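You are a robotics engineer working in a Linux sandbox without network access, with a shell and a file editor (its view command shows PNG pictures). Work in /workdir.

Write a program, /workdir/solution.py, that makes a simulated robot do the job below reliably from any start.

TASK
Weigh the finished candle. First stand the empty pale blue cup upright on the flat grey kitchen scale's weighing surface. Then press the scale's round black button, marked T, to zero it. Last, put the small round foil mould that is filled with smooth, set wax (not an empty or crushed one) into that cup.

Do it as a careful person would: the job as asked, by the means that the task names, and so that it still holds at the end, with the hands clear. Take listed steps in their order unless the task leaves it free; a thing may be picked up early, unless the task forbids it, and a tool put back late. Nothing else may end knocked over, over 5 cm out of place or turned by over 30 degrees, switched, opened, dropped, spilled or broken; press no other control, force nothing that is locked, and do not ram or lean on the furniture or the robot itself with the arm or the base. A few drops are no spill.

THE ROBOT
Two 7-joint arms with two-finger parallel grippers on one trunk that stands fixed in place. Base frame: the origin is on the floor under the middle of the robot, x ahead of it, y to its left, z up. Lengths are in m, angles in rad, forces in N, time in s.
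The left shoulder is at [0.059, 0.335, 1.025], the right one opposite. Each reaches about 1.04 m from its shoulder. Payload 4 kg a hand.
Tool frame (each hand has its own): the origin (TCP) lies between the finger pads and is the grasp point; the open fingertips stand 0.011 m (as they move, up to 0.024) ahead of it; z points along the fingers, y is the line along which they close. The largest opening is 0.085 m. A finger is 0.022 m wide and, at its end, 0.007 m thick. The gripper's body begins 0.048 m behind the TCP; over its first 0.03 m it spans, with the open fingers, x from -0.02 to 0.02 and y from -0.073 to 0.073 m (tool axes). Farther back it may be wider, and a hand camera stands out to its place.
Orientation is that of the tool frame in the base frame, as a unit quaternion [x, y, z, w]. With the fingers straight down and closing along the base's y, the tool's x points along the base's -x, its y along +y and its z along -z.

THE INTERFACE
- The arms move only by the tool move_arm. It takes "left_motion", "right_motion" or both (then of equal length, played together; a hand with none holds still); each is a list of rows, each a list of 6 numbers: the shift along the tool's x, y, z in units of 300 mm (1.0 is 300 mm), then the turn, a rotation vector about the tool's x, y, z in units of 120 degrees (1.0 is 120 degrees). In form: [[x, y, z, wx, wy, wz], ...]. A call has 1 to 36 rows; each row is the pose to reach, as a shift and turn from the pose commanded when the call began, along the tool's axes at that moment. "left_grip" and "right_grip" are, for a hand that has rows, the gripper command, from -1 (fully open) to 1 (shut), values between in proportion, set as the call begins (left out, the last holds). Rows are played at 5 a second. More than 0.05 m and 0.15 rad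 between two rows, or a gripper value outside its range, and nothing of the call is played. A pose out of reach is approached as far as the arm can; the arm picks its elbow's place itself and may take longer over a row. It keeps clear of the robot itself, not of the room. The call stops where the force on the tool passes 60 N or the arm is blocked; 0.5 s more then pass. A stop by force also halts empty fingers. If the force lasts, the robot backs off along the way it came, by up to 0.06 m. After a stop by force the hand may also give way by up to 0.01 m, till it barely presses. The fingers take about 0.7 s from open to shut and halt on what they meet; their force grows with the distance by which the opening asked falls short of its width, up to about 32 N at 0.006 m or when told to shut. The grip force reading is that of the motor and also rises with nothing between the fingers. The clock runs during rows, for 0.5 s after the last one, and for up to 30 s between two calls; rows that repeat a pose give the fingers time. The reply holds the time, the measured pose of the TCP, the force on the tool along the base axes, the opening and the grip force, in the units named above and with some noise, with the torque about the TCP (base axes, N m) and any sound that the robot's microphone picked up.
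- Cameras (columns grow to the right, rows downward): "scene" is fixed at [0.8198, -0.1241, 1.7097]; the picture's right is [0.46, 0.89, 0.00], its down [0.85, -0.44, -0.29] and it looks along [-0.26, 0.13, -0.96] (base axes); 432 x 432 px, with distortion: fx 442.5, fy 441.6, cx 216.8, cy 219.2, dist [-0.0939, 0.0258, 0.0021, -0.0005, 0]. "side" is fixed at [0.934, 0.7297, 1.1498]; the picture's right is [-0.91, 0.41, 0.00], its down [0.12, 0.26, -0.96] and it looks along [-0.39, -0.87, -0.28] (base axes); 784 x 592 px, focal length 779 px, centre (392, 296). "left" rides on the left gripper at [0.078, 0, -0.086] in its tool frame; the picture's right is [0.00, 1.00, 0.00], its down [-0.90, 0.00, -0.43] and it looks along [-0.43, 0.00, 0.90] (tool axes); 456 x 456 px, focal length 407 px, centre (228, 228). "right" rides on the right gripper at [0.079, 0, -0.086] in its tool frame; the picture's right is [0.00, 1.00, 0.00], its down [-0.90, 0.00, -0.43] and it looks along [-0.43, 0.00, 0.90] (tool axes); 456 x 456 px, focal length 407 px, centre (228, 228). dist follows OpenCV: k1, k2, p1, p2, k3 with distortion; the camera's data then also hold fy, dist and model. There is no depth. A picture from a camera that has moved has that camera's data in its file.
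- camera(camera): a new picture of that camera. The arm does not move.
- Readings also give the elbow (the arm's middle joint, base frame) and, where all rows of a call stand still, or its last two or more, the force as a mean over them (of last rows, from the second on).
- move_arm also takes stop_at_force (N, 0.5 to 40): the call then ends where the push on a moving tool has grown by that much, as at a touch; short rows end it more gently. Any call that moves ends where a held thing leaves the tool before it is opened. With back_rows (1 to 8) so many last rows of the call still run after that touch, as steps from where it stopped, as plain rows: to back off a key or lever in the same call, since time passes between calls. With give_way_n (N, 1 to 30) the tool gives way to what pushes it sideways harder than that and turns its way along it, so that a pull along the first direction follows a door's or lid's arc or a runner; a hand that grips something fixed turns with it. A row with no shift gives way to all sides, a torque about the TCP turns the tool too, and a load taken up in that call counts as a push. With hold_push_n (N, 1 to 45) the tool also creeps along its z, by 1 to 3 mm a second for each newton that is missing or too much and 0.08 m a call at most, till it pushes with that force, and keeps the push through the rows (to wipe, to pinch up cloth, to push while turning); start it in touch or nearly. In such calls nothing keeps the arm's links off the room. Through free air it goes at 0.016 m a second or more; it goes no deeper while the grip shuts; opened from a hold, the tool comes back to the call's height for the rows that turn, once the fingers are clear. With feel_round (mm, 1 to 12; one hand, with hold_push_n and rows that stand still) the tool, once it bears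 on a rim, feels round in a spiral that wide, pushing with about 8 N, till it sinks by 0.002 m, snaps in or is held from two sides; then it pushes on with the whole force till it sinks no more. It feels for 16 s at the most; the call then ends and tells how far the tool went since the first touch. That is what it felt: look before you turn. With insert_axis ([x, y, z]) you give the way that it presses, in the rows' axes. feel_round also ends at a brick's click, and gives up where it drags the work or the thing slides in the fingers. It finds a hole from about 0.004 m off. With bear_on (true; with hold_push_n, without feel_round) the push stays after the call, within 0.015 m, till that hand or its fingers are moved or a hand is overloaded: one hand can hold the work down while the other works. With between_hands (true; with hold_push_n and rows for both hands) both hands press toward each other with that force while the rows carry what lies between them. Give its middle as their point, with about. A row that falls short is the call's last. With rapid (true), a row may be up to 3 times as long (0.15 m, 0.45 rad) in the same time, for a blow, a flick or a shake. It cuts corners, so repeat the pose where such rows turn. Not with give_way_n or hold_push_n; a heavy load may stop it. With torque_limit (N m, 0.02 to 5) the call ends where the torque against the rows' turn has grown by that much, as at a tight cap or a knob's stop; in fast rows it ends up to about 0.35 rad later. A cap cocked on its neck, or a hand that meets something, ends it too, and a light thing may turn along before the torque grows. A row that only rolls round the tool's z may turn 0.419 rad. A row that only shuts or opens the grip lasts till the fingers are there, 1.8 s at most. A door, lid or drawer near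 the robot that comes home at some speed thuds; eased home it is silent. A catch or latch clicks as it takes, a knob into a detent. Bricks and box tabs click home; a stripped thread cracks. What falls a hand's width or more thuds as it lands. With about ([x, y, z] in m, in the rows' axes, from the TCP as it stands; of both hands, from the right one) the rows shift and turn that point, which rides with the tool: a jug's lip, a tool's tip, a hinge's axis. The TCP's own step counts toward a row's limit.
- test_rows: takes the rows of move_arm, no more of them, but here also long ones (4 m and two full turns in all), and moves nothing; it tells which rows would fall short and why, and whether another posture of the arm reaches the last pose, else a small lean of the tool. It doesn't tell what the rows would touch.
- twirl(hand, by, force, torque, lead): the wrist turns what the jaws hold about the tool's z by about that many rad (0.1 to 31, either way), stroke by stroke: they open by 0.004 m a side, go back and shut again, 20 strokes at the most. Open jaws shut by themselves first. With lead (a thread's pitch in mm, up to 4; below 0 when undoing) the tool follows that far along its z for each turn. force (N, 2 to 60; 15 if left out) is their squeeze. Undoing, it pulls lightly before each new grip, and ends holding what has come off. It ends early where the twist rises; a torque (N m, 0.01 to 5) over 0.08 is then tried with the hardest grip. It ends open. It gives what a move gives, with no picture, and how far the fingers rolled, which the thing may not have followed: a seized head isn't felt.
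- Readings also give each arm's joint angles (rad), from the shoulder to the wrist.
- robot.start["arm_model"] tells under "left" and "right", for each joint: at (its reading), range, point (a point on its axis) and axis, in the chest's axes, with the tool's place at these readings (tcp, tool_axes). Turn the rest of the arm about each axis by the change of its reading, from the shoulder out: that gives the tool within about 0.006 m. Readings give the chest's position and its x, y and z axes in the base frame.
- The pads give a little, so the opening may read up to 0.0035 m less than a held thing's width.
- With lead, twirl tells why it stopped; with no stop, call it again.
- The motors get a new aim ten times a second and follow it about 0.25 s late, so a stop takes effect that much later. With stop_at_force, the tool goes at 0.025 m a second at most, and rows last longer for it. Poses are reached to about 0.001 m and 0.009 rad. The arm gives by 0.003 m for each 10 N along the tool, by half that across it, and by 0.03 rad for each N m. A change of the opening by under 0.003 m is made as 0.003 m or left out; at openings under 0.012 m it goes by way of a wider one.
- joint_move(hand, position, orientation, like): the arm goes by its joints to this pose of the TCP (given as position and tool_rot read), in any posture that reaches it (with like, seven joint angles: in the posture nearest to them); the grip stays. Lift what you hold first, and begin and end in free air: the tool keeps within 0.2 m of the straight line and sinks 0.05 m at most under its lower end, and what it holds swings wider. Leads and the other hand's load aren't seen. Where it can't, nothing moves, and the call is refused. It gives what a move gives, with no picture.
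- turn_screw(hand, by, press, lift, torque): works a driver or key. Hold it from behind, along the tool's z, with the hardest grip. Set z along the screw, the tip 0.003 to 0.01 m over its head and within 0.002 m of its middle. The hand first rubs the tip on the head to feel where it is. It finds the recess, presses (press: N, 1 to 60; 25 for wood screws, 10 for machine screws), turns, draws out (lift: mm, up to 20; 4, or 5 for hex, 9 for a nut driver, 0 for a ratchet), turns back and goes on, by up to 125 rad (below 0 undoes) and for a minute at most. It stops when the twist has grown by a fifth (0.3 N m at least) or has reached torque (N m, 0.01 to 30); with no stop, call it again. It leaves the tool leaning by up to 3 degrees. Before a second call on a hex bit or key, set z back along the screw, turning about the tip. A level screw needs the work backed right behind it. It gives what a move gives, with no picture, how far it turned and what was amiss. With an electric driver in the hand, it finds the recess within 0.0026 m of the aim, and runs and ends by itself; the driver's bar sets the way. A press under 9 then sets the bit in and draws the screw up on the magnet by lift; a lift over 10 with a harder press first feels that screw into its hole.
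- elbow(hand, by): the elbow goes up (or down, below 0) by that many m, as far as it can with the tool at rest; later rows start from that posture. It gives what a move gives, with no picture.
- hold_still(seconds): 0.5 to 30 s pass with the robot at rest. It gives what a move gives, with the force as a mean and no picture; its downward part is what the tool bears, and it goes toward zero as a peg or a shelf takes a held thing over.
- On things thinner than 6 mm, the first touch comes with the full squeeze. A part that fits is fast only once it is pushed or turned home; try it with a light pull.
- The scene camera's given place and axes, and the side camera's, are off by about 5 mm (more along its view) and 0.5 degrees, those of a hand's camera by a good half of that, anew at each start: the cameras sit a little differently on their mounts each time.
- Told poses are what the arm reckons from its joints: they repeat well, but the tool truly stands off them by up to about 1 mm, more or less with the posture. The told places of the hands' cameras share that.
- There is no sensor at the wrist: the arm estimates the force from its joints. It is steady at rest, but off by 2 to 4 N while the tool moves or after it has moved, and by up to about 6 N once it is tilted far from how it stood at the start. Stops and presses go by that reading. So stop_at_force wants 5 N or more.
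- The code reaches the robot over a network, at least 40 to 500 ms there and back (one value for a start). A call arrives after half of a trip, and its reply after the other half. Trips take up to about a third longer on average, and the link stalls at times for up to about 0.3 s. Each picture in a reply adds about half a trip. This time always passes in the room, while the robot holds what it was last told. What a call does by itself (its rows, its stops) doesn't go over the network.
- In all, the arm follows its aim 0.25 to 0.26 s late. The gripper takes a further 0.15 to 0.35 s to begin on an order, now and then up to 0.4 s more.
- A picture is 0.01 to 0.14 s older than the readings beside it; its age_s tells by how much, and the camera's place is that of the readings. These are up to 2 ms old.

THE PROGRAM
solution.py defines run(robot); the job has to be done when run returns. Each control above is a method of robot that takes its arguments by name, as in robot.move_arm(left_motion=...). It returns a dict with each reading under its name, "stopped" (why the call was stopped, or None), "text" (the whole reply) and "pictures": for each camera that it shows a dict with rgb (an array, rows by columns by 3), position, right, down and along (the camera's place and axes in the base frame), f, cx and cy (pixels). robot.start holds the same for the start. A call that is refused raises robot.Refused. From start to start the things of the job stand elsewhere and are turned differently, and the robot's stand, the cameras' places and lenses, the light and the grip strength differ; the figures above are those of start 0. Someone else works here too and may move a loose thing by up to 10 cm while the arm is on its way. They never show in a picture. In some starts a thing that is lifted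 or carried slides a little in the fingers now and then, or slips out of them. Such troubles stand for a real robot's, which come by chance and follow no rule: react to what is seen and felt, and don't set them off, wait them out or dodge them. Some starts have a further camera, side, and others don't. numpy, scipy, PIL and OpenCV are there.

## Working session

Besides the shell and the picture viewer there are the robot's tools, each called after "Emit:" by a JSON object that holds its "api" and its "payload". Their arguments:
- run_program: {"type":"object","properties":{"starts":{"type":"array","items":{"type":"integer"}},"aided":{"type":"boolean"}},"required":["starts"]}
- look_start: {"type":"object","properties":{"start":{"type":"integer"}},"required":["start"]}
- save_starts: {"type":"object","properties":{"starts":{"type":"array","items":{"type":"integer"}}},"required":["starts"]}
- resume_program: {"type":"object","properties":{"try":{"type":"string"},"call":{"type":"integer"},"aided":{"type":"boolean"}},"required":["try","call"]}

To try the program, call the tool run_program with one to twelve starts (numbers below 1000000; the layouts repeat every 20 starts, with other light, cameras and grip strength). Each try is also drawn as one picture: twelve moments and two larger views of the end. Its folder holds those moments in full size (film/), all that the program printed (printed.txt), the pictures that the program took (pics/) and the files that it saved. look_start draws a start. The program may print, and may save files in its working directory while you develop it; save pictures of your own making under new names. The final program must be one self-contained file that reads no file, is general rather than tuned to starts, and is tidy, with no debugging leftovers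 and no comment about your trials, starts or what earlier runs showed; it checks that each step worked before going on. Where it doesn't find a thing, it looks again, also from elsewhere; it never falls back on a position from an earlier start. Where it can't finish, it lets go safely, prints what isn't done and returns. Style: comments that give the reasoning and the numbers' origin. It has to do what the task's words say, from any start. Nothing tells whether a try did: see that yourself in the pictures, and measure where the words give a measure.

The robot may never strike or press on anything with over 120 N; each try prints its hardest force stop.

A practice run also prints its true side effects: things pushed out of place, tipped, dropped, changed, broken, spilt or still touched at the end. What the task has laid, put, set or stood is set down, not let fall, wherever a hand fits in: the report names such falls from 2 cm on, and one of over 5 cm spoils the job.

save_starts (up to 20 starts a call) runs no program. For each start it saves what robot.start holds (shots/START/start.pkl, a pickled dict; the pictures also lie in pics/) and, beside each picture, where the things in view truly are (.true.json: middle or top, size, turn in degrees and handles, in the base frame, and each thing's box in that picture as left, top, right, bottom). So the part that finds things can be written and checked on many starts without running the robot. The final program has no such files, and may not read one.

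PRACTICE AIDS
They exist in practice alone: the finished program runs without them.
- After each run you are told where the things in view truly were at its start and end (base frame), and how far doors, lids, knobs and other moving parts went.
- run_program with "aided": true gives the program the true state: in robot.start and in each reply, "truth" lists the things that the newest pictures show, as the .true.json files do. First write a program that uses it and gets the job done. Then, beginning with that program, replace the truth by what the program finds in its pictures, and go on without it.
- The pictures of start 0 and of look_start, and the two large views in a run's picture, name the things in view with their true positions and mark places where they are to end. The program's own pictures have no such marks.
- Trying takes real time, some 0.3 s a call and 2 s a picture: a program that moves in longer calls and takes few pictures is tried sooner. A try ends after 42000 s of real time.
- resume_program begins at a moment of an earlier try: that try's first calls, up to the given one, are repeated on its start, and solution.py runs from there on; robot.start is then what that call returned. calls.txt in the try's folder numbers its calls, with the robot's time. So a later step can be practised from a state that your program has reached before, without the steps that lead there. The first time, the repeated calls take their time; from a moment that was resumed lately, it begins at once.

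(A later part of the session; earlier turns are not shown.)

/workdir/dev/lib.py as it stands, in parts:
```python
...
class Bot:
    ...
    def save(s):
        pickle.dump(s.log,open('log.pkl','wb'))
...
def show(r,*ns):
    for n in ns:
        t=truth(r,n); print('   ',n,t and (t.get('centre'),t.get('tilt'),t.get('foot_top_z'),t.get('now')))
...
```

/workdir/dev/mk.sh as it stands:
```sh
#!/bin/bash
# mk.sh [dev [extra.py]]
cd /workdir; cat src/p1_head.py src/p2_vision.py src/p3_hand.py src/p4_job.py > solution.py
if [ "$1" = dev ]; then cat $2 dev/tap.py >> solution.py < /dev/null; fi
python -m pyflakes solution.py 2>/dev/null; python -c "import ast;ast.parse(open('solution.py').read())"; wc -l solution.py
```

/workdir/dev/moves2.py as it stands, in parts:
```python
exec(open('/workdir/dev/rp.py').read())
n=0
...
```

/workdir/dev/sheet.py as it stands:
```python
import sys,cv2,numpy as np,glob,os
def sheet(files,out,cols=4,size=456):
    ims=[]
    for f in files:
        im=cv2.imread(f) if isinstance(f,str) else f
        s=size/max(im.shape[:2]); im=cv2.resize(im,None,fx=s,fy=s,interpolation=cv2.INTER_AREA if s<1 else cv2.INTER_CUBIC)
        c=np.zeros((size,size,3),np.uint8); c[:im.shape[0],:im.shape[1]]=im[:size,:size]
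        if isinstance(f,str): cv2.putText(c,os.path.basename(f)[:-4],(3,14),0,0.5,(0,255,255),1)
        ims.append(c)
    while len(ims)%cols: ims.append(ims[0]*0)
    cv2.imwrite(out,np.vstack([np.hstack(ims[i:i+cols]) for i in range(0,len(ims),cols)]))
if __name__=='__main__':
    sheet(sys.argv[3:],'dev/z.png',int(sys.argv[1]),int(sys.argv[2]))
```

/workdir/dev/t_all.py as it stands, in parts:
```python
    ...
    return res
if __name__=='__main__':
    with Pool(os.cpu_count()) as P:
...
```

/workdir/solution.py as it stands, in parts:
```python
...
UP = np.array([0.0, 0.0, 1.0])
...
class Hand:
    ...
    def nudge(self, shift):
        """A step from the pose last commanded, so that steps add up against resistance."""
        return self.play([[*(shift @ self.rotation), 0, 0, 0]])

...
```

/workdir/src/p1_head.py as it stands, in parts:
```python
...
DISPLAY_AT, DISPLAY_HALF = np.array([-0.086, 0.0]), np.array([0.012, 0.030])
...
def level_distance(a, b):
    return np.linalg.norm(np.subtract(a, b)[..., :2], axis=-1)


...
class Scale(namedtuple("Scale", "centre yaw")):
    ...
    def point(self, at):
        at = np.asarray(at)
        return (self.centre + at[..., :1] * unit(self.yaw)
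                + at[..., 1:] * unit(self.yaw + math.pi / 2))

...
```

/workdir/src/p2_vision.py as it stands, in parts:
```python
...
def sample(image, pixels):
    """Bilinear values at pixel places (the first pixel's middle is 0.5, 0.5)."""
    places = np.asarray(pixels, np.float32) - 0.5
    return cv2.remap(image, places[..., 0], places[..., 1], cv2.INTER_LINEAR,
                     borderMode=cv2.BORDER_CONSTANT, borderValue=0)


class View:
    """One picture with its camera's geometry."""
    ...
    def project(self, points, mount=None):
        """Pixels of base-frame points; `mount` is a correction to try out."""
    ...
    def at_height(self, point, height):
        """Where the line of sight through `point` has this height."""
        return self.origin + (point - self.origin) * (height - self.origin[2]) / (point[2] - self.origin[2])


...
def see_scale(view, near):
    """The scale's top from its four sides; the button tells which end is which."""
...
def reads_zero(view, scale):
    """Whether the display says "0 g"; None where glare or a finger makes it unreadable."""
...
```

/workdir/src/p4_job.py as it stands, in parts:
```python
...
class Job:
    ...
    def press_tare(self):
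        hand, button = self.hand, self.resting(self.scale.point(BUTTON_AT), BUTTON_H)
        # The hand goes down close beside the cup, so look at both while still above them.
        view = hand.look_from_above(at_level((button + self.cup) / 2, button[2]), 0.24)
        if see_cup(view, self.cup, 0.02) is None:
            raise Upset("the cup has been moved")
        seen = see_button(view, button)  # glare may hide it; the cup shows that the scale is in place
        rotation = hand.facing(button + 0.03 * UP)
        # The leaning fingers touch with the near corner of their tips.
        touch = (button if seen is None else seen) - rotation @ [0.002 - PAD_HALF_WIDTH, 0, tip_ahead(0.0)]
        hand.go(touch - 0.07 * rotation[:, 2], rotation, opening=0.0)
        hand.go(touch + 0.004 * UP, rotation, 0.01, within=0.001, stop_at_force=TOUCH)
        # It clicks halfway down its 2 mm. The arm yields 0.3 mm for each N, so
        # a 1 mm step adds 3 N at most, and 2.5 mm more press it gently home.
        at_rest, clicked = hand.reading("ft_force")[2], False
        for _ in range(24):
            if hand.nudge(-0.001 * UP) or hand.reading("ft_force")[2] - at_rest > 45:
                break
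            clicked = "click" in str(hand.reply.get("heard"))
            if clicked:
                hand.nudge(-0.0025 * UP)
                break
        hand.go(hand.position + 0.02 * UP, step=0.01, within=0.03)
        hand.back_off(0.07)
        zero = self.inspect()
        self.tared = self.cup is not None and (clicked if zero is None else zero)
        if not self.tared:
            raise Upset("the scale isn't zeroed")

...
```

```bash
cd /workdir && for d in runs/033_*; do echo $d; grep -E "press_tare" $d/trace.txt | cut -c1-150 | head -24; done
```

```text
runs/033_start124
 42 t87.7 press_tare/look_from_above/go l n7 p[0.6893, -0.1104, 0.9137] F[1.3, 0.0, 0.9] w0.0853 0.1 ask 0.0850  
 43 press_tare/look_from_above/look camera {'camera': 'left'} ('weighing', [0.768, -0.101, 0.812], 0) ('wax-fill', [0.717, 0.182, 0.771], 0)
 44 t89.8 press_tare/go l n5 p[0.6409, -0.1359, 0.8731] F[0.2, 1.2, 1.1] w0.0 26.0 ask 0.0000  
 45 t93.8 press_tare/go l n12 p[0.6634, -0.1545, 0.8139] F[0.8, 1.1, 0.1] w0.0 25.1   
 46 t94.8 press_tare/nudge l n1 p[0.6634, -0.1546, 0.8127] F[1.5, 0.9, 1.0] w0.0 25.6   
 47 t95.7 press_tare/nudge l n1 p[0.6631, -0.1545, 0.8114] F[0.7, 0.9, 1.7] w0.0 25.6   
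 48 t96.6 press_tare/nudge l n1 p[0.6633, -0.1547, 0.8106] F[0.9, 0.8, 1.3] w0.0 25.0   
 49 t97.6 press_tare/nudge l n1 p[0.6633, -0.1546, 0.8103] F[0.7, 0.8, 1.9] w0.0 24.7   
 50 t98.5 press_tare/nudge l n1 p[0.6632, -0.1546, 0.8095] F[0.8, 0.7, 2.4] w0.0 25.4   click
 51 t99.4 press_tare/nudge l n1 p[0.6632, -0.1545, 0.8085] F[0.4, 0.9, 3.3] w0.0 24.8   
 52 t101.3 press_tare/go l n6 p[0.6638, -0.1547, 0.8264] F[0.9, 0.8, 0.2] w0.0 26.4   
 53 t103.7 press_tare/back_off/go l n8 p[0.6396, -0.1362, 0.8898] F[0.4, 0.5, -0.3] w0.0 25.5   
 54 t106.2 press_tare/inspect/views_of_scale/look_from_above/go l n9 p[0.703, -0.0829, 1.039] F[0.1, 0.4, -0.4] w0.0853 0.0 ask 0.0850  
 55 press_tare/inspect/views_of_scale/look_from_above/look camera {'camera': 'left'} ('weighing', [0.768, -0.101, 0.812], 0) ('wax-fill', [0.717, 0.18
runs/033_start129
 42 t86.8 press_tare/look_from_above/go l n7 p[0.6389, -0.109, 0.9133] F[0.0, 0.3, -0.8] w0.0851 0.1 ask 0.0850  
 43 press_tare/look_from_above/look camera {'camera': 'left'} ('weighing', [0.678, -0.067, 0.812], 0) ('wax-fill', [0.702, 0.156, 0.771], 0)
 63 t113.0 press_tare/look_from_above/go l n7 p[0.6395, -0.1082, 0.9134] F[-1.3, -0.8, 1.0] w0.0851 0.0 ask 0.0850  
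 64 press_tare/look_from_above/look camera {'camera': 'left'} ('weighing', [0.718, -0.101, 0.812], 0) ('wax-fill', [0.702, 0.156, 0.771], 0)
 65 t114.7 press_tare/go l n5 p[0.591, -0.1354, 0.8729] F[0.7, -1.5, -0.8] w0.0 12.3 ask 0.0000  
 66 t118.6 press_tare/go l n12 p[0.6131, -0.1542, 0.8129] F[-3.0, -2.0, 1.0] w0.0 12.0   
 67 t119.4 press_tare/nudge l n1 p[0.613, -0.1542, 0.8118] F[-1.4, -0.2, 0.4] w0.0 12.1   
 68 t120.1 press_tare/nudge l n1 p[0.613, -0.1542, 0.8108] F[-1.8, 1.1, 0.5] w0.0 12.3   
 69 t121.0 press_tare/nudge l n1 p[0.6132, -0.1543, 0.8106] F[-1.4, 0.9, 2.1] w0.0 10.7   
 70 t121.8 press_tare/nudge l n1 p[0.6131, -0.1545, 0.8096] F[-1.4, 0.9, 2.5] w0.0 11.5   click
 71 t122.6 press_tare/nudge l n1 p[0.6133, -0.1545, 0.8088] F[-2.2, 0.9, 4.0] w0.0 11.1   
 72 t124.4 press_tare/go l n6 p[0.6129, -0.1545, 0.8268] F[-0.5, -0.3, -1.1] w0.0 11.8   
 73 t126.6 press_tare/back_off/go l n8 p[0.5912, -0.1345, 0.8899] F[-0.7, -0.3, -0.3] w0.0 12.3   
 74 t128.9 press_tare/inspect/views_of_scale/look_from_above/go l n9 p[0.6532, -0.0833, 1.0381] F[-1.1, 1.5, 0.7] w0.0848 0.0 ask 0.0850  
 75 press_tare/inspect/views_of_scale/look_from_above/look camera {'camera': 'left'} ('weighing', [0.718, -0.101, 0.812], 0) ('wax-fill', [0.702, 0.15
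```

```bash
cd /workdir && python - <<'E'
p='src/p4_job.py'; s=open(p).read()
s=s.replace("and 2.5 mm more press it gently home.","and 3.5 mm more press it gently home.").replace("hand.nudge(-0.0025 * UP)","hand.nudge(-0.0035 * UP)")
open(p,'w').write(s)
E
dev/mk.sh; grep -n "truth\|pickle\|open(" solution.py; tail -12 solution.py; cp solution.py dev/clean_a.py
```

```text
1083 solution.py
        steps = ((self.cup is not None, "standing the cup on the scale"), (self.tared, "zeroing the scale"),
                 (self.filled, "putting the mould into the cup"))
        return [step for done, step in steps if not done]


def run(robot):
    job = Job(robot)
    try:
        job.work()
    except (Upset, robot.Refused) as setback:
        print(f"Stopping: {setback}.")
    print("Not done: " + "; ".join(job.not_done()) + "." if job.not_done() else "Done.")
```

Emit:
{"api": "run_program", "payload": {"starts": [2000,2001,2002,2003,2004,2005,2006,2007,2008,2009], "aided": false}}

```text
start 2000: the program ran to its end; ended at 149 s after 87 calls; force stops 0; side effects: none; picture: runs/034_start2000/film.png
truly, at the start (base frame, m): weighing cup middle [0.806, 0.054, 0.794], turned -39.0 degrees; kitchen scale pan top [0.768, -0.1, 0.782], turned -90.0 degrees; kitchen scale tare button middle [0.664, -0.155, 0.783], slid to -0.0 (shut 0.0, open 0.002); wax-filled foil mould middle [0.728, 0.193, 0.771], turned -158.0 degrees; foil mould middle [0.664, 0.345, 0.767], turned 58.0 degrees; sponge middle [0.65, -0.33, 0.78]; foil mould middle [0.741, 0.355, 0.767], turned -81.0 degrees; foil mould middle [0.739, 0.397, 0.767], turned -119.0 degrees; foil mould middle [0.777, 0.414, 0.767], turned 138.0 degrees
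truly, at the end (base frame, m): weighing cup middle [0.77, -0.098, 0.812], turned -55.0 degrees; kitchen scale pan top [0.768, -0.1, 0.782], turned -90.0 degrees; kitchen scale tare button middle [0.664, -0.155, 0.783], slid to -0.0 (shut 0.0, open 0.002); wax-filled foil mould middle [0.771, -0.1, 0.793], turned 163.0 degrees; steel spoon middle [0.578, 0.578, 0.769], turned -89.0 degrees
truly, parts that move: kitchen scale tare button slides from 0 (shut) to 2 (open) mm: -0 at the start, -0 to 2 on the way, -0 at the end; upper organiser drawer slides from 0 (shut) to 85 (open) mm: 0 at the start, 0 to 0 on the way, 0 at the end; lower organiser drawer slides from 0 (shut) to 85 (open) mm: 0 at the start, 0 to 0 on the way, 0 at the end
Looking again: the cup has been moved.
Looking again: the move was stopped: stopped in row 9 (left hand): the held thing left the tool; the commanded pose is now the measured one.
Done.

start 2001: the program ran to its end; ended at 116 s after 68 calls; force stops 0; side effects: none; picture: runs/034_start2001/film.png
truly, at the start (base frame, m): weighing cup middle [0.681, 0.292, 0.794], turned 6.0 degrees; kitchen scale pan top [0.718, -0.05, 0.782], turned -90.0 degrees; kitchen scale tare button middle [0.614, -0.105, 0.783], slid to -0.0 (shut 0.0, open 0.002); wax-filled foil mould middle [0.568, 0.192, 0.771], turned 153.0 degrees; sponge middle [0.6, -0.28, 0.78]; kitchen scale middle [0.7, -0.05, 0.773], turned -90.0 degrees; foil mould middle [0.614, 0.395, 0.767], turned 58.0 degrees; foil mould middle [0.691, 0.405, 0.767], turned -81.0 degrees
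truly, at the end (base frame, m): weighing cup middle [0.717, -0.052, 0.812], turned -15.0 degrees; kitchen scale pan top [0.718, -0.05, 0.782], turned -90.0 degrees; kitchen scale tare button middle [0.614, -0.105, 0.783], slid to -0.0 (shut 0.0, open 0.002); wax-filled foil mould middle [0.722, -0.054, 0.793], turned 143.0 degrees; steel spoon middle [0.529, 0.627, 0.769], turned -89.0 degrees; foil mould middle [0.614, 0.395, 0.767], turned 58.0 degrees; cooling tray middle [0.62, -0.52, 0.772], turned -94.0 degrees; sponge middle [0.6, -0.28, 0.78]
truly, parts that move: kitchen scale tare button slides from 0 (shut) to 2 (open) mm: -0 at the start, -0 to 2 on the way, -0 at the end; upper organiser drawer slides from 0 (shut) to 85 (open) mm: 0 at the start, 0 to 0 on the way, 0 at the end
Looking again: the cup has been moved.
Done.

start 2002: the program ran to its end; ended at 111 s after 67 calls; force stops 0; side effects: none; picture: runs/034_start2002/film.png
truly, at the start (base frame, m): weighing cup middle [0.783, 0.236, 0.794], turned 92.0 degrees; kitchen scale pan top [0.718, -0.05, 0.782], turned -90.0 degrees; kitchen scale tare button middle [0.614, -0.105, 0.783], slid to -0.0 (shut 0.0, open 0.002); wax-filled foil mould middle [0.543, 0.053, 0.771], turned 123.0 degrees; sponge middle [0.6, -0.28, 0.78]; foil mould middle [0.614, 0.395, 0.767], turned 58.0 degrees; foil mould middle [0.691, 0.405, 0.767], turned -81.0 degrees; kitchen scale middle [0.7, -0.05, 0.773], turned -90.0 degrees; foil mould middle [0.689, 0.447, 0.767], turned -119.0 degrees
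truly, at the end (base frame, m): weighing cup middle [0.718, -0.052, 0.812], turned 70.0 degrees; kitchen scale pan top [0.718, -0.05, 0.782], turned -90.0 degrees; kitchen scale tare button middle [0.614, -0.105, 0.783], slid to -0.0 (shut 0.0, open 0.002); wax-filled foil mould middle [0.72, -0.052, 0.793], turned 121.0 degrees; steel spoon middle [0.529, 0.627, 0.769], turned -89.0 degrees; foil mould middle [0.614, 0.395, 0.767], turned 58.0 degrees; cooling tray middle [0.62, -0.52, 0.772], turned -94.0 degrees; sponge middle [0.6, -0.28, 0.78]
truly, parts that move: kitchen scale tare button slides from 0 (shut) to 2 (open) mm: -0 at the start, -0 to 2 on the way, -0 at the end; upper organiser drawer slides from 0 (shut) to 85 (open) mm: 0 at the start, 0 to 0 on the way, 0 at the end; lower organiser drawer slides from 0 (shut) to 85 (open) mm: 0 at the start, 0 to 0 on the way, 0 at the end
Looking again: the wax-filled mould has been moved.
Done.

start 2003: the program ran to its end; ended at 143 s after 66 calls; force stops 0; side effects: none; picture: runs/034_start2003/film.png
truly, at the start (base frame, m): weighing cup middle [0.657, 0.268, 0.794], turned -157.0 degrees; kitchen scale pan top [0.718, -0.05, 0.782], turned -90.0 degrees; kitchen scale tare button middle [0.614, -0.105, 0.783], slid to -0.0 (shut 0.0, open 0.002); wax-filled foil mould middle [0.664, 0.111, 0.771], turned -145.0 degrees; foil mould middle [0.614, 0.395, 0.767], turned 58.0 degrees; foil mould middle [0.691, 0.405, 0.767], turned -81.0 degrees; foil mould middle [0.689, 0.447, 0.767], turned -119.0 degrees; foil mould middle [0.727, 0.464, 0.767], turned 138.0 degrees; foil mould middle [0.672, 0.555, 0.767], turned -69.0 degrees; foil mould middle [0.649, 0.601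, 0.767], turned 129.0 degrees; foil mould middle [0.716, 0.541, 0.767], turned 56.0 degrees; steel spoon middle [0.528, 0.628, 0.769], turned -89.0 degrees; foil mould middle [0.748, 0.501, 0.767], turned 19.0 degrees; sponge middle [0.6, -0.28, 0.78]; foil mould middle [0.704, 0.581, 0.767], turned -87.0 degrees; tabbed wick middle [0.8, 0.43, 0.765], turned 155.0 degrees
truly, at the end (base frame, m): weighing cup middle [0.718, -0.051, 0.812], turned -170.0 degrees; kitchen scale pan top [0.718, -0.05, 0.782], turned -90.0 degrees; kitchen scale tare button middle [0.614, -0.105, 0.783], slid to -0.0 (shut 0.0, open 0.002); wax-filled foil mould middle [0.721, -0.051, 0.793], turned -152.0 degrees; steel spoon middle [0.528, 0.628, 0.769], turned -89.0 degrees; foil mould middle [0.614, 0.395, 0.767], turned 58.0 degrees; cooling tray middle [0.62, -0.52, 0.772], turned -94.0 degrees; sponge middle [0.6, -0.28, 0.78]
truly, parts that move: kitchen scale tare button slides from 0 (shut) to 2 (open) mm: -0 at the start, -0 to 2 on the way, -0 at the end; upper organiser drawer slides from 0 (shut) to 85 (open) mm: 0 at the start, 0 to 0 on the way, 0 at the end; lower organiser drawer slides from 0 (shut) to 85 (open) mm: 0 at the start, 0 to 0 on the way, 0 at the end
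Looking again: the cup has been moved.
Done.

start 2004: the program ran to its end; ended at 117 s after 60 calls; force stops 0; side effects: none; picture: runs/034_start2004/film.png
truly, at the start (base frame, m): weighing cup middle [0.627, 0.127, 0.794], turned 1.0 degrees; kitchen scale pan top [0.768, -0.1, 0.782], turned -90.0 degrees; kitchen scale tare button middle [0.664, -0.155, 0.783], slid to -0.0 (shut 0.0, open 0.002); wax-filled foil mould middle [0.717, 0.182, 0.771], turned 155.0 degrees; foil mould middle [0.664, 0.345, 0.767], turned 58.0 degrees; sponge middle [0.65, -0.33, 0.78]; kitchen scale middle [0.75, -0.1, 0.773], turned -90.0 degrees; foil mould middle [0.741, 0.355, 0.767], turned -81.0 degrees; foil mould middle [0.739, 0.397, 0.767], turned -119.0 degrees
truly, at the end (base frame, m): weighing cup middle [0.771, -0.1, 0.812], turned -12.0 degrees; kitchen scale pan top [0.768, -0.1, 0.782], turned -90.0 degrees; kitchen scale tare button middle [0.664, -0.155, 0.783], slid to -0.0 (shut 0.0, open 0.002); wax-filled foil mould middle [0.773, -0.101, 0.793], turned 141.0 degrees; steel spoon middle [0.578, 0.578, 0.769], turned -89.0 degrees
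truly, parts that move: kitchen scale tare button slides from 0 (shut) to 2 (open) mm: -0 at the start, -0 to 2 on the way, -0 at the end; upper organiser drawer slides from 0 (shut) to 85 (open) mm: 0 at the start, 0 to 0 on the way, 0 at the end; lower organiser drawer slides from 0 (shut) to 85 (open) mm: 0 at the start, 0 to 0 on the way, 0 at the end
Done.

start 2005: the program ran to its end; ended at 120 s after 62 calls; force stops 0; side effects: none; picture: runs/034_start2005/film.png
truly, at the start (base frame, m): weighing cup middle [0.642, 0.162, 0.794], turned 14.0 degrees; kitchen scale pan top [0.718, -0.05, 0.782], turned -90.0 degrees; kitchen scale tare button middle [0.614, -0.105, 0.783], slid to -0.0 (shut 0.0, open 0.002); wax-filled foil mould middle [0.586, 0.302, 0.771], turned 178.0 degrees; foil mould middle [0.614, 0.395, 0.767], turned 58.0 degrees; sponge middle [0.6, -0.28, 0.78]; foil mould middle [0.691, 0.405, 0.767], turned -81.0 degrees; foil mould middle [0.689, 0.447, 0.767], turned -119.0 degrees; kitchen scale middle [0.7, -0.05, 0.773], turned -90.0 degrees; foil mould middle [0.727, 0.464, 0.767], turned 138.0 degrees; foil mould middle [0.672, 0.555, 0.767], turned -69.0 degrees
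truly, at the end (base frame, m): weighing cup middle [0.718, -0.05, 0.812], turned 0.0 degrees; kitchen scale pan top [0.718, -0.05, 0.782], turned -90.0 degrees; kitchen scale tare button middle [0.614, -0.105, 0.783], slid to -0.0 (shut 0.0, open 0.002); wax-filled foil mould middle [0.72, -0.05, 0.793], turned 156.0 degrees; steel spoon middle [0.529, 0.627, 0.769], turned -89.0 degrees; cooling tray middle [0.62, -0.52, 0.772], turned -94.0 degrees; foil mould middle [0.614, 0.395, 0.767], turned 58.0 degrees; sponge middle [0.6, -0.28, 0.78]
truly, parts that move: kitchen scale tare button slides from 0 (shut) to 2 (open) mm: -0 at the start, -0 to 2 on the way, -0 at the end; upper organiser drawer slides from 0 (shut) to 85 (open) mm: 0 at the start, 0 to 0 on the way, 0 at the end; lower organiser drawer slides from 0 (shut) to 85 (open) mm: 0 at the start, 0 to 0 on the way, 0 at the end
Done.

start 2006: the program ran to its end; ended at 135 s after 82 calls; force stops 0; side effects: none; picture: runs/034_start2006/film.png
truly, at the start (base frame, m): weighing cup middle [0.63, 0.187, 0.794], turned 110.0 degrees; kitchen scale pan top [0.718, -0.05, 0.782], turned -90.0 degrees; kitchen scale tare button middle [0.614, -0.105, 0.783], slid to -0.0 (shut 0.0, open 0.002); wax-filled foil mould middle [0.783, 0.141, 0.771], turned -97.0 degrees; foil mould middle [0.614, 0.395, 0.767], turned 58.0 degrees; sponge middle [0.6, -0.28, 0.78]; foil mould middle [0.691, 0.405, 0.767], turned -81.0 degrees; foil mould middle [0.689, 0.447, 0.767], turned -119.0 degrees; kitchen scale middle [0.7, -0.05, 0.773], turned -90.0 degrees; foil mould middle [0.727, 0.464, 0.767], turned 138.0 degrees
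truly, at the end (base frame, m): weighing cup middle [0.717, -0.05, 0.812], turned 105.0 degrees; kitchen scale pan top [0.718, -0.05, 0.782], turned -90.0 degrees; kitchen scale tare button middle [0.614, -0.105, 0.783], slid to -0.0 (shut 0.0, open 0.002); wax-filled foil mould middle [0.721, -0.052, 0.793], turned -110.0 degrees; steel spoon middle [0.529, 0.627, 0.769], turned -89.0 degrees; foil mould middle [0.614, 0.395, 0.767], turned 58.0 degrees; cooling tray middle [0.62, -0.52, 0.772], turned -94.0 degrees; sponge middle [0.6, -0.28, 0.78]
truly, parts that move: kitchen scale tare button slides from 0 (shut) to 2 (open) mm: -0 at the start, -0 to 2 on the way, -0 at the end; upper organiser drawer slides from 0 (shut) to 85 (open) mm: 0 at the start, 0 to 0 on the way, 0 at the end; lower organiser drawer slides from 0 (shut) to 85 (open) mm: 0 at the start, 0 to 0 on the way, 0 at the end
Looking again: the cup has been moved.
Looking again: the scale isn't zeroed.
Done.

start 2007: the program ran to its end; ended at 104 s after 58 calls; force stops 0; side effects: none; picture: runs/034_start2007/film.png
truly, at the start (base frame, m): weighing cup middle [0.627, 0.244, 0.794], turned 3.0 degrees; kitchen scale pan top [0.768, -0.05, 0.782], turned -90.0 degrees; kitchen scale tare button middle [0.664, -0.105, 0.783], slid to -0.0 (shut 0.0, open 0.002); wax-filled foil mould middle [0.777, 0.24, 0.771], turned -157.0 degrees; sponge middle [0.65, -0.28, 0.78]; foil mould middle [0.664, 0.395, 0.767], turned 58.0 degrees; kitchen scale middle [0.75, -0.05, 0.773], turned -90.0 degrees; foil mould middle [0.741, 0.405, 0.767], turned -81.0 degrees; foil mould middle [0.739, 0.447, 0.767], turned -119.0 degrees
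truly, at the end (base frame, m): weighing cup middle [0.767, -0.049, 0.812], turned -15.0 degrees; kitchen scale pan top [0.768, -0.05, 0.782], turned -90.0 degrees; kitchen scale tare button middle [0.664, -0.105, 0.783], slid to -0.0 (shut 0.0, open 0.002); wax-filled foil mould middle [0.77, -0.053, 0.793], turned 177.0 degrees
truly, parts that move: kitchen scale tare button slides from 0 (shut) to 2 (open) mm: -0 at the start, -0 to 1.9 on the way, -0 at the end; upper organiser drawer slides from 0 (shut) to 85 (open) mm: 0 at the start, 0 to 0 on the way, 0 at the end; lower organiser drawer slides from 0 (shut) to 85 (open) mm: 0 at the start, 0 to 0 on the way, 0 at the end
Done.

start 2008: the program ran to its end; ended at 102 s after 60 calls; force stops 0; side effects: none; picture: runs/034_start2008/film.png
truly, at the start (base frame, m): weighing cup middle [0.803, 0.312, 0.794], turned 130.0 degrees; kitchen scale pan top [0.768, 0.0, 0.782], turned -90.0 degrees; kitchen scale tare button middle [0.664, -0.055, 0.783], slid to -0.0 (shut 0.0, open 0.002); wax-filled foil mould middle [0.589, 0.165, 0.771], turned 69.0 degrees; sponge middle [0.65, -0.23, 0.78]; foil mould middle [0.664, 0.445, 0.767], turned 58.0 degrees; kitchen scale middle [0.75, 0.0, 0.773], turned -90.0 degrees; foil mould middle [0.741, 0.455, 0.767], turned -81.0 degrees
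truly, at the end (base frame, m): weighing cup middle [0.767, -0.003, 0.812], turned 104.0 degrees; kitchen scale pan top [0.768, 0.0, 0.782], turned -90.0 degrees; kitchen scale tare button middle [0.664, -0.055, 0.783], slid to -0.0 (shut 0.0, open 0.002); wax-filled foil mould middle [0.769, -0.003, 0.793], turned 53.0 degrees
truly, parts that move: kitchen scale tare button slides from 0 (shut) to 2 (open) mm: -0 at the start, -0 to 2 on the way, -0 at the end; upper organiser drawer slides from 0 (shut) to 85 (open) mm: 0 at the start, 0 to 0 on the way, 0 at the end; lower organiser drawer slides from 0 (shut) to 85 (open) mm: 0 at the start, 0 to 0 on the way, 0 at the end
Done.

start 2009: the program ran to its end; ended at 143 s after 65 calls; force stops 0; side effects: none; picture: runs/034_start2009/film.png
truly, at the start (base frame, m): weighing cup middle [0.584, 0.249, 0.794], turned 178.0 degrees; kitchen scale pan top [0.718, -0.1, 0.782], turned -90.0 degrees; kitchen scale tare button middle [0.614, -0.155, 0.783], slid to -0.0 (shut 0.0, open 0.002); wax-filled foil mould middle [0.702, 0.156, 0.771], turned -150.0 degrees; foil mould middle [0.614, 0.345, 0.767], turned 58.0 degrees; sponge middle [0.6, -0.33, 0.78]; foil mould middle [0.691, 0.355, 0.767], turned -81.0 degrees
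truly, at the end (base frame, m): weighing cup middle [0.718, -0.101, 0.812], turned 163.0 degrees; kitchen scale pan top [0.718, -0.1, 0.782], turned -90.0 degrees; kitchen scale tare button middle [0.614, -0.155, 0.783], slid to -0.0 (shut 0.0, open 0.002); wax-filled foil mould middle [0.72, -0.104, 0.793], turned -171.0 degrees; steel spoon middle [0.529, 0.577, 0.769], turned -89.0 degrees; sponge middle [0.6, -0.33, 0.78]; hot plate knob middle [0.511, 0.705, 0.792], turned to 0.0 degrees (shut 0.0, open 240.0); foil mould middle [0.614, 0.345, 0.767], turned 58.0 degrees; cooling tray middle [0.62, -0.57, 0.772], turned -94.0 degrees
truly, parts that move: kitchen scale tare button slides from 0 (shut) to 2 (open) mm: -0 at the start, -0 to 2 on the way, -0 at the end; hot plate knob turns from 0 (shut) to 240 (open) degrees: 0 at the start, 0 to 0 on the way, 0 at the end; upper organiser drawer slides from 0 (shut) to 85 (open) mm: 0 at the start, 0 to 0 on the way, 0 at the end; lower organiser drawer slides from 0 (shut) to 85 (open) mm: 0 at the start, 0 to 0 on the way, 0 at the end
Looking again: the cup has been moved.
Done.
```

```bash
cd /workdir && cut -c1-200 runs/034_start2006/calls.txt; ls runs/034_start2006/pics | grep png | tr '\n' ' '
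```

```text
1 3.7 s move_arm
2 9.3 s move_arm
3 9.4 s camera
4 12.9 s move_arm
5 18.3 s move_arm
6 18.4 s camera
7 21.3 s move_arm
8 21.4 s camera
9 23.7 s move_arm
10 23.8 s camera
11 25.4 s move_arm
12 28.6 s move_arm
13 28.7 s camera
14 31.6 s move_arm
15 31.7 s camera
16 34.2 s move_arm
17 34.3 s camera
18 35.9 s move_arm
19 36.0 s camera
20 38.6 s move_arm
21 38.8 s camera
22 40.4 s move_arm
23 42.6 s move_arm
24 46.0 s move_arm
25 46.1 s camera
26 48.5 s move_arm
27 50.1 s move_arm
28 52.5 s move_arm
29 54.7 s move_arm
30 54.8 s camera
31 56.9 s move_arm
32 57.0 s camera
33 58.7 s move_arm
34 62.8 s move_arm
35 63.6 s move_arm
36 64.4 s move_arm
37 65.2 s move_arm
38 66.0 s move_arm
39 67.5 s move_arm
40 68.3 s move_arm
41 70.8 s move_arm
42 73.0 s move_arm
43 75.4 s move_arm
44 75.5 s camera
45 76.8 s move_arm
46 76.9 s camera
47 79.0 s move_arm
48 79.1 s camera
49 80.8 s move_arm
50 84.8 s move_arm
51 85.6 s move_arm
52 86.4 s move_arm
53 87.3 s move_arm
54 88.0 s move_arm
55 88.8 s move_arm
56 89.7 s move_arm
57 91.5 s move_arm
58 93.7 s move_arm
59 96.0 s move_arm
60 96.1 s camera
61 99.0 s move_arm
62 99.1 s camera
63 101.4 s move_arm
64 101.5 s camera
65 103.3 s move_arm
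66 103.4 s camera
67 105.5 s move_arm
68 105.6 s camera
69 108.0 s move_arm
70 110.2 s move_arm
71 112.0 s move_arm
72 114.0 s move_arm
73 116.8 s move_arm
74 116.8 s camera
75 119.8 s move_arm
76 121.4 s move_arm
77 122.8 s move_arm
78 124.4 s move_arm
79 127.2 s move_arm
80 129.4 s move_arm
81 129.5 s camera
82 135.0 s move_arm
000_left.png 000_right.png 000_scene.png 000_side.png 004_scene.png 008_left.png 010_left.png 013_left.png 016_left.png 019_left.png 022_left.png 024_left.png 026_left.png 032_left.png 038_left.png 040_left.png 055_left.png 058_left.png 060_left.png 074_left.png 077_left.png 079_left.png 081_left.png 084_left.png 091_left.png 100_left.png 
```

View /workdir/runs/034_start2006/film.png

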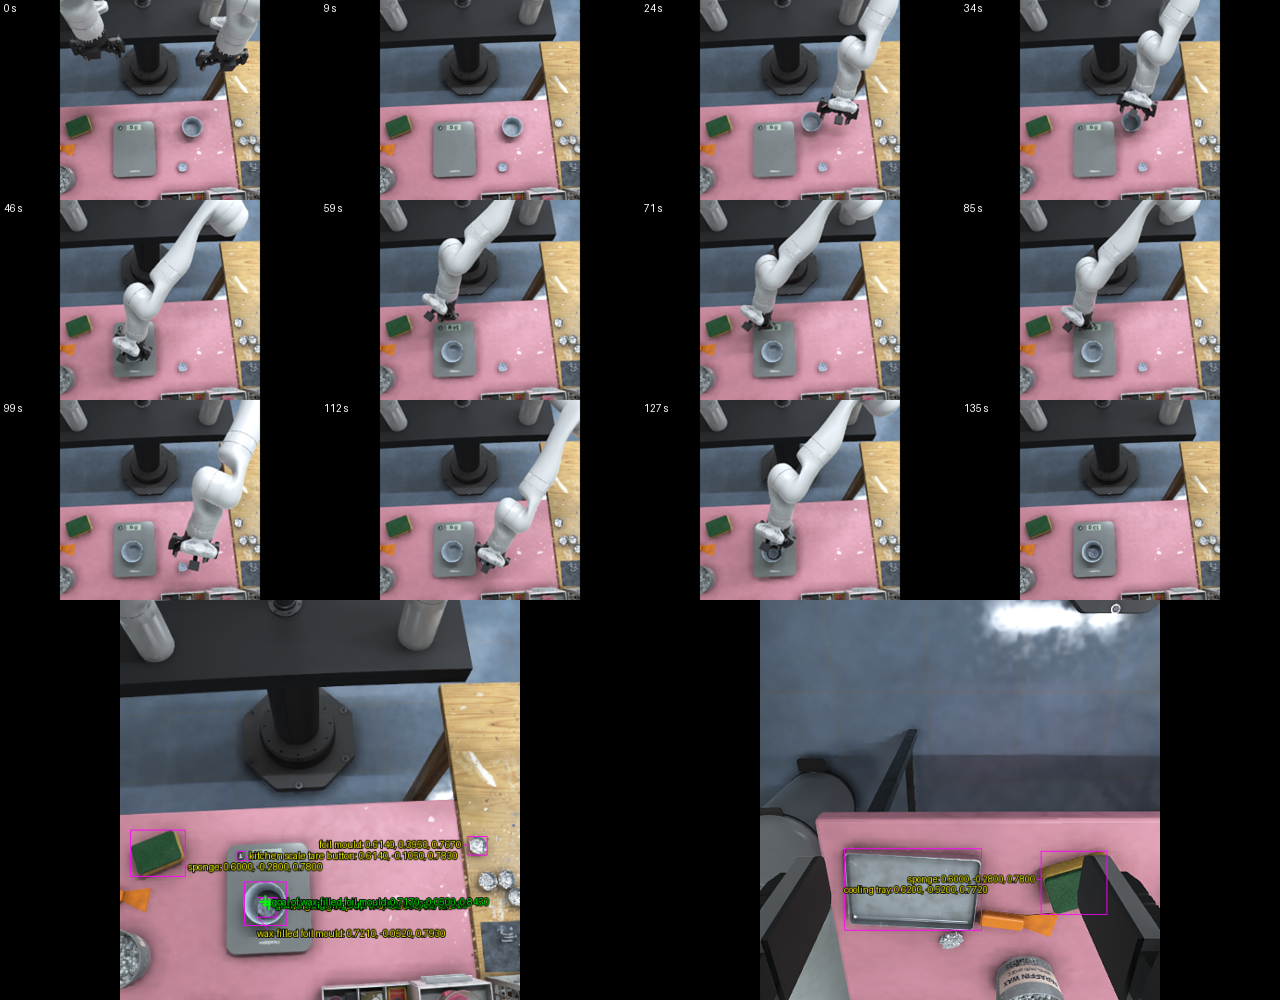

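```bash
cd /workdir && python - <<'E'
from PIL import Image, ImageDraw
fs=['038','055','058','060','074','100']
W=Image.new('RGB',(456*3,456*2))
for i,f in enumerate(fs):
    im=Image.open(f'runs/034_start2006/pics/{f}_left.png').convert('RGB'); ImageDraw.Draw(im).text((5,5),f,fill=(255,255,0))
    W.paste(im,((i%3)*456,(i//3)*456))
W.save('dev/z.png')
E
cat dev/rp.py; cat runs/034_start2006/pics/055_left.json | head -30
```

```text
import sys,pickle,json,time,glob,os,numpy as np,cv2
sys.path.insert(0,'/workdir/dev')
exec(''.join(open(f'/workdir/src/{p}.py').read() for p in ('p1_head','p2_vision','p3_hand','p4_job')))
from sheet import sheet
np.set_printoptions(linewidth=200,suppress=True,precision=2)
class Fake: pass
def things(r):
    t=r.get('truth') or []
    if isinstance(t,dict): t=t['things']
    return {x['name']:x for x in t}
def views(run):
    log=pickle.load(open(f'/workdir/runs/{run}/log.pkl','rb')); f=Fake(); f.start=log[0][2]
    hands={}; last=f.start
    for i,(tag,k,r) in enumerate(log):
        if 'left_position' in r: last=r
        c=k.get('camera')
        if c in('left','right'):
            if c not in hands: hands[c]=Hand(f,c)
            h=hands[c]; h.reply=last
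            yield i,tag,h.prepare(r['pictures'][c]),things(r),h
def bgr(v): return np.ascontiguousarray(v.rgb[:,:,::-1].astype('uint8'))
def gray3(a,lo,hi): return cv2.cvtColor((np.clip((a-lo)/(hi-lo),0,1)*255).astype('uint8'),cv2.COLOR_GRAY2BGR)
{"position": [0.6828, -0.0496, 1.1515], "right": [-0.5298, -0.8481, 0.0035], "down": [-0.848, 0.5298, 0.0105], "along": [-0.0108, 0.0026, -0.9999], "f": 407.2, "cx": 228.0, "cy": 228.0, "age_s": 0.114}
```

View /workdir/dev/z.png

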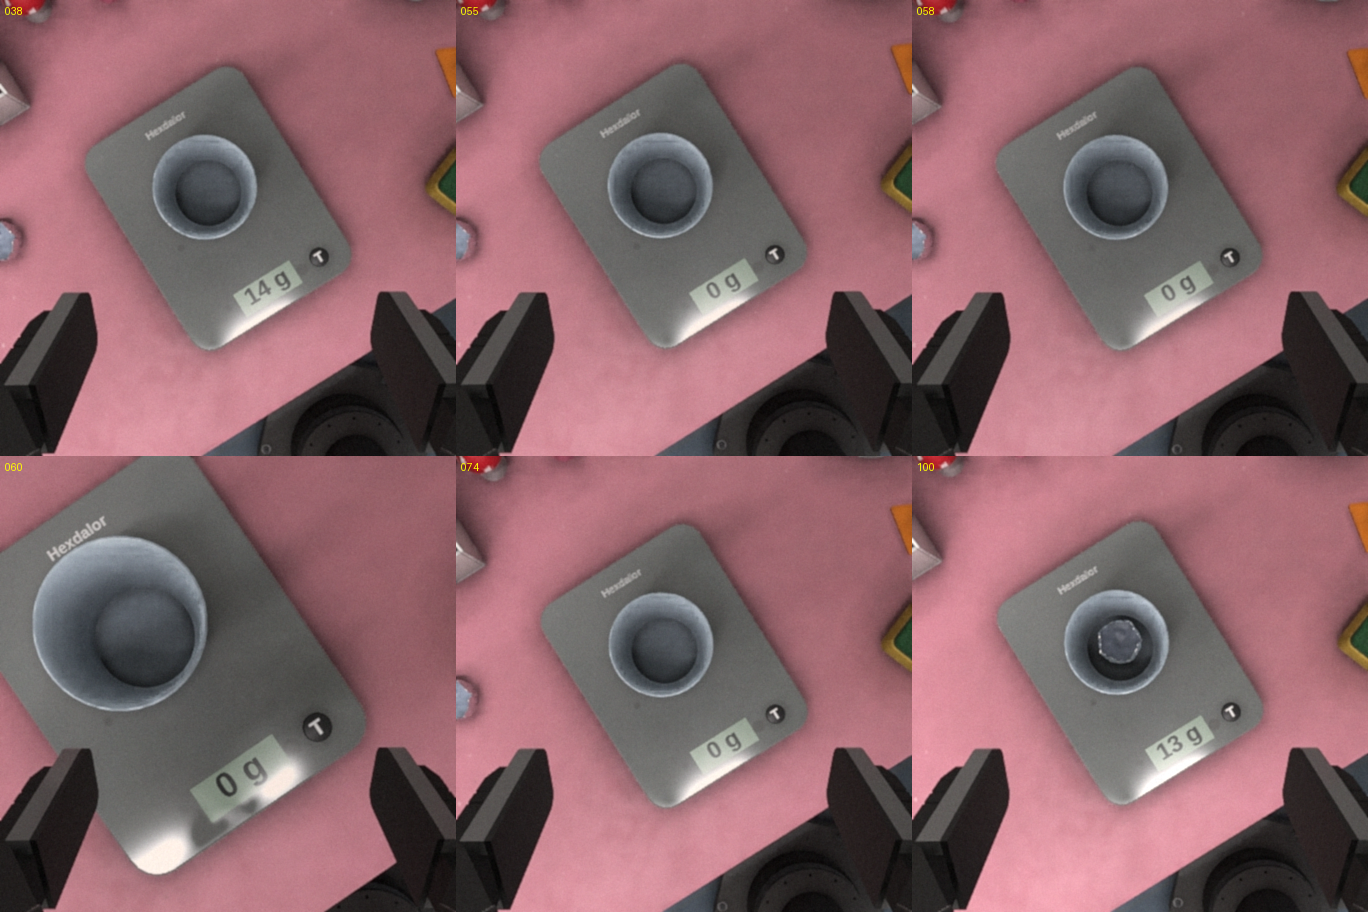

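```bash
cd /workdir && cat > dev/rz.py <<'E'
exec(open('/workdir/dev/rp.py').read())
from PIL import Image
def load(p):
    d=json.load(open(p+'.json')); d['rgb']=np.array(Image.open(p+'.png').convert('RGB')); return d
def patch(view,scale):
    step=0.0004
    down, across = (np.arange(half - 0.0012, 0.0012 - half, -step) for half in DISPLAY_HALF)
    pixels = view.project(scale.point(DISPLAY_AT + np.stack(np.meshgrid(down, across, indexing="ij"), -1)))
    return cv2.GaussianBlur(sample(view.grey, pixels), (0, 0), 1)
if __name__=='__main__':
  rows=[]
  for f in ['038','055','058','074','100']:
    v=View(load(f'/workdir/runs/034_start2006/pics/{f}_left'))
    s=see_scale(v,np.array([0.7,-0.05,0.782])); l=patch(v,s); ink,paper,br=np.percentile(l,[3,60,98])
    print(f,s,reads_zero(v,s),ink,paper,br)
    rows.append(np.hstack([l,255*(l<(ink+paper)/2)]))
  cv2.imwrite('/workdir/dev/z.png',cv2.resize(np.vstack(rows).astype('uint8'),None,fx=3,fy=3,interpolation=cv2.INTER_NEAREST))
E
python dev/rz.py
```

```text
038 Scale(centre=array([ 0.7 , -0.05,  0.78]), yaw=np.float64(6.2875105373776625)) False 98.86478805541992 170.63272094726562 206.2702178955078
055 Scale(centre=array([ 0.7 , -0.05,  0.78]), yaw=np.float64(6.28751064686506)) False 110.16775321960449 171.6880645751953 208.62522888183594
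058 Scale(centre=array([ 0.7 , -0.05,  0.78]), yaw=np.float64(6.287729196170235)) True 104.9909839630127 166.01536560058594 199.9616241455078
074 Scale(centre=array([ 0.7 , -0.05,  0.78]), yaw=np.float64(6.2884034666194895)) True 110.47423362731934 174.79440307617188 211.089599609375
100 Scale(centre=array([ 0.7 , -0.05,  0.78]), yaw=np.float64(6.287679027725469)) False 113.39179420471191 188.44146728515625 228.46893310546875
```

View /workdir/dev/z.png

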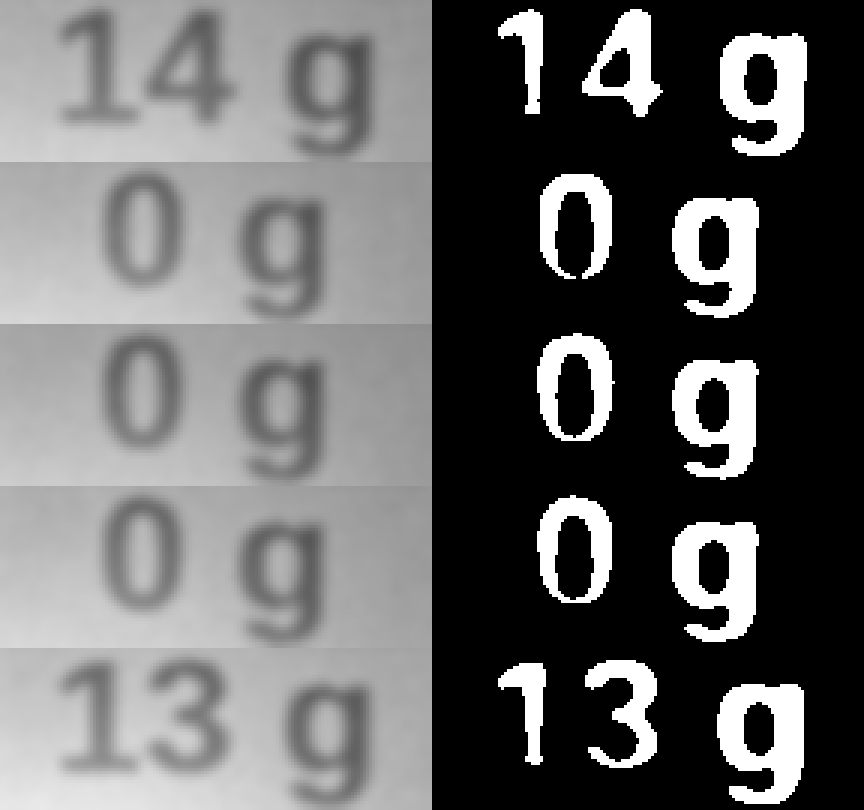

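```bash
cd /workdir && cat > dev/rz_collect.py <<'E'
exec(open('/workdir/dev/rz.py').read().split("if __name__")[0])
from multiprocessing import Pool
def one(run):
    out=[]
    for p in sorted(glob.glob(f'{run}/pics/*_left.png')+glob.glob(f'{run}/pics/*_right.png')):
        try: d=load(p[:-4])
        except Exception: continue
        if d['along'][2]>-0.93 or not 1.08<d['position'][2]<1.2: continue
        v=View(d)
        near=v.at_height(v.origin+v.axes[:,2],0.782)
        if level_distance(near,[0.72,-0.05,0])>0.2: continue
        s=see_scale(v,near)
        if s is None: continue
        out.append((p,patch(v,s),reads_zero(v,s)))
    return out
runs=sorted(glob.glob('/workdir/runs/0*_start*'))
with Pool(8) as P: res=sum(P.map(one,runs),[])
pickle.dump(res,open('/workdir/dev/displays.pkl','wb'))
from collections import Counter
print(len(runs),len(res),Counter(r[2] for r in res))
E
nproc; time python dev/rz_collect.py
```

```text
2
121 262 Counter({True: 157, False: 99, None: 6})
real	0m14.712s
user	0m26.348s
sys	0m1.213s
```

```bash
cd /workdir && cat > dev/rz2.py <<'E'
import pickle,numpy as np,cv2
from collections import Counter
res=pickle.load(open('/workdir/dev/displays.pkl','rb'))
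step=0.0004
def new(light,info=None):
    paper=cv2.morphologyEx(light,cv2.MORPH_CLOSE,np.ones((21,21),np.uint8))
    ink=paper-light
    darkest=np.percentile(ink,97)
    if info is not None: info+= [darkest/np.median(paper), np.percentile(light,98)/np.percentile(light,60), ink>darkest/2]
    if darkest<0.2*np.median(paper): return None
    contours,nesting=cv2.findContours((ink>darkest/2).astype(np.uint8),cv2.RETR_CCOMP,cv2.CHAIN_APPROX_SIMPLE)
    boxes=[cv2.boundingRect(c) for c in contours]
    ch=sorted((b,i) for i,b in enumerate(boxes) if nesting[0,i,3]<0 and b[3]*step>0.010)
    if len(ch)<2: return None
    (_,_,_,h),first=ch[0]
    return len(ch)==2 and any(b[3]>0.55*h for i,b in enumerate(boxes) if nesting[0,i,3]==first)
if __name__=='__main__':
    C=Counter(); show=[]; D=[]
    for p,l,old in res:
        info=[]; n=new(l,info); C[old,n]+=1; D.append(info[:2])
        if n!=old: print(p[-32:],old,n,np.round(info[:2],2)); show.append(np.hstack([l,255*info[2]]))
    print(C); D=np.array(D); print(np.percentile(D,[0,1,5,50,95,99,100],axis=0).round(2).T)
    cv2.imwrite('/workdir/dev/z.png',cv2.resize(np.vstack(show).astype('uint8'),None,fx=2,fy=2,interpolation=cv2.INTER_NEAREST))
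E
python dev/rz2.py
```

```text
/034_start2006/pics/055_left.png False True [0.35 1.22]
Counter({(True, True): 157, (False, False): 98, (None, None): 6, (False, True): 1})
[[0.11 0.18 0.35 0.44 0.69 0.71 0.81]
 [1.01 1.04 1.05 1.18 1.21 1.24 1.47]]
```

View /workdir/dev/z.png

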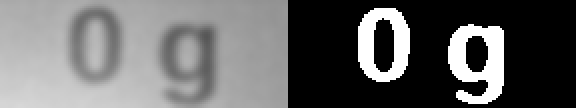

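```bash
cd /workdir && cat > dev/rz3.py <<'E'
import sys; sys.path.insert(0,'dev')
from rz2 import *
def parse(mask):
    contours,nesting=cv2.findContours(mask.astype(np.uint8),cv2.RETR_CCOMP,cv2.CHAIN_APPROX_SIMPLE)
    boxes=[cv2.boundingRect(c) for c in contours]
    ch=sorted((b,i) for i,b in enumerate(boxes) if nesting[0,i,3]<0 and b[3]*step>0.010)
    if len(ch)<2: return None
    (_,_,_,h),first=ch[0]
    return len(ch)==2 and any(b[3]>0.55*h for i,b in enumerate(boxes) if nesting[0,i,3]==first)
def old(light):
    ink,paper,br=np.percentile(light,[3,60,98])
    if ink>0.7*paper or br>1.35*paper: return None
    return parse(light<(ink+paper)/2)
def mk(gate,lo,clip):
    def f(light):
        paper=cv2.morphologyEx(light,cv2.MORPH_CLOSE,np.ones((21,21),np.uint8))
        ink=paper-light; d=np.percentile(ink,97); m=np.median(paper)
        if d<lo*m or np.percentile(paper,98)>gate*m or np.percentile(paper,90)>clip: return None
        return parse(ink>d/2)
    return f
rng=np.random.default_rng(0)
fs={'old':old,'new':mk(9,0.2,999),'new1.35':mk(1.35,0.2,999),'new1.35lo.25':mk(1.35,0.25,999),'new1.3lo.3':mk(1.3,0.3,999),'new1.35c':mk(1.35,0.25,250)}
C={k:Counter() for k in fs}; R={k:Counter() for k in fs}
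for p,l,o in res:
    t=new(l)
    for k,f in fs.items(): R[k][f(l)]+=1
    if t is None: continue
    for _ in range(20):
        y,x=np.mgrid[:l.shape[0],:l.shape[1]]
        g=rng.uniform(20,200)*np.exp(-((x-rng.uniform(-30,175))**2/(2*rng.uniform(15,70)**2)+(y-rng.uniform(-25,80))**2/(2*rng.uniform(10,40)**2)))
        m=np.minimum(255*((l/255)**2.2+(g/200)**1*0.8)**(1/2.2),255).astype(np.float32)
        for k,f in fs.items():
            r=f(m); C[k]['none' if r is None else 'ok' if r==t else f'wrong{r}']+=1
for k in fs: print(k,dict(C[k]),dict(R[k]))
E
python dev/rz3.py
```

```text
old {'wrongFalse': 565, 'none': 1852, 'ok': 2703} {True: 157, None: 6, False: 99}
new {'ok': 4470, 'none': 409, 'wrongFalse': 241} {True: 158, None: 6, False: 98}
new1.35 {'ok': 4085, 'none': 904, 'wrongFalse': 131} {True: 158, None: 6, False: 98}
new1.35lo.25 {'ok': 3730, 'none': 1289, 'wrongFalse': 101} {True: 158, None: 6, False: 98}
new1.3lo.3 {'ok': 2962, 'none': 2111, 'wrongFalse': 47} {True: 158, None: 6, False: 98}
new1.35c {'ok': 3354, 'none': 1699, 'wrongFalse': 67} {True: 156, None: 10, False: 96}
```

```bash
cd /workdir && sed -i 's/    return len(ch)==2 and any(b\[3\]>0.55\*h for i,b in enumerate(boxes) if nesting\[0,i,3\]==first)$/    return False if len(ch)>2 else (any(b[3]>0.55*h for i,b in enumerate(boxes) if nesting[0,i,3]==first) or None)/' dev/rz3.py && python dev/rz3.py
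```

```text
old {'none': 2898, 'ok': 2189, 'wrongFalse': 33} {True: 157, None: 15, False: 90}
new {'ok': 4199, 'none': 905, 'wrongFalse': 16} {True: 158, None: 14, False: 90}
new1.35 {'ok': 3866, 'none': 1240, 'wrongFalse': 14} {True: 158, None: 14, False: 90}
new1.35lo.25 {'ok': 3537, 'none': 1576, 'wrongFalse': 7} {True: 158, None: 14, False: 90}
new1.3lo.3 {'ok': 2839, 'none': 2279, 'wrongFalse': 2} {True: 158, None: 14, False: 90}
new1.35c {'ok': 3204, 'none': 1910, 'wrongFalse': 6} {True: 156, None: 18, False: 88}
```

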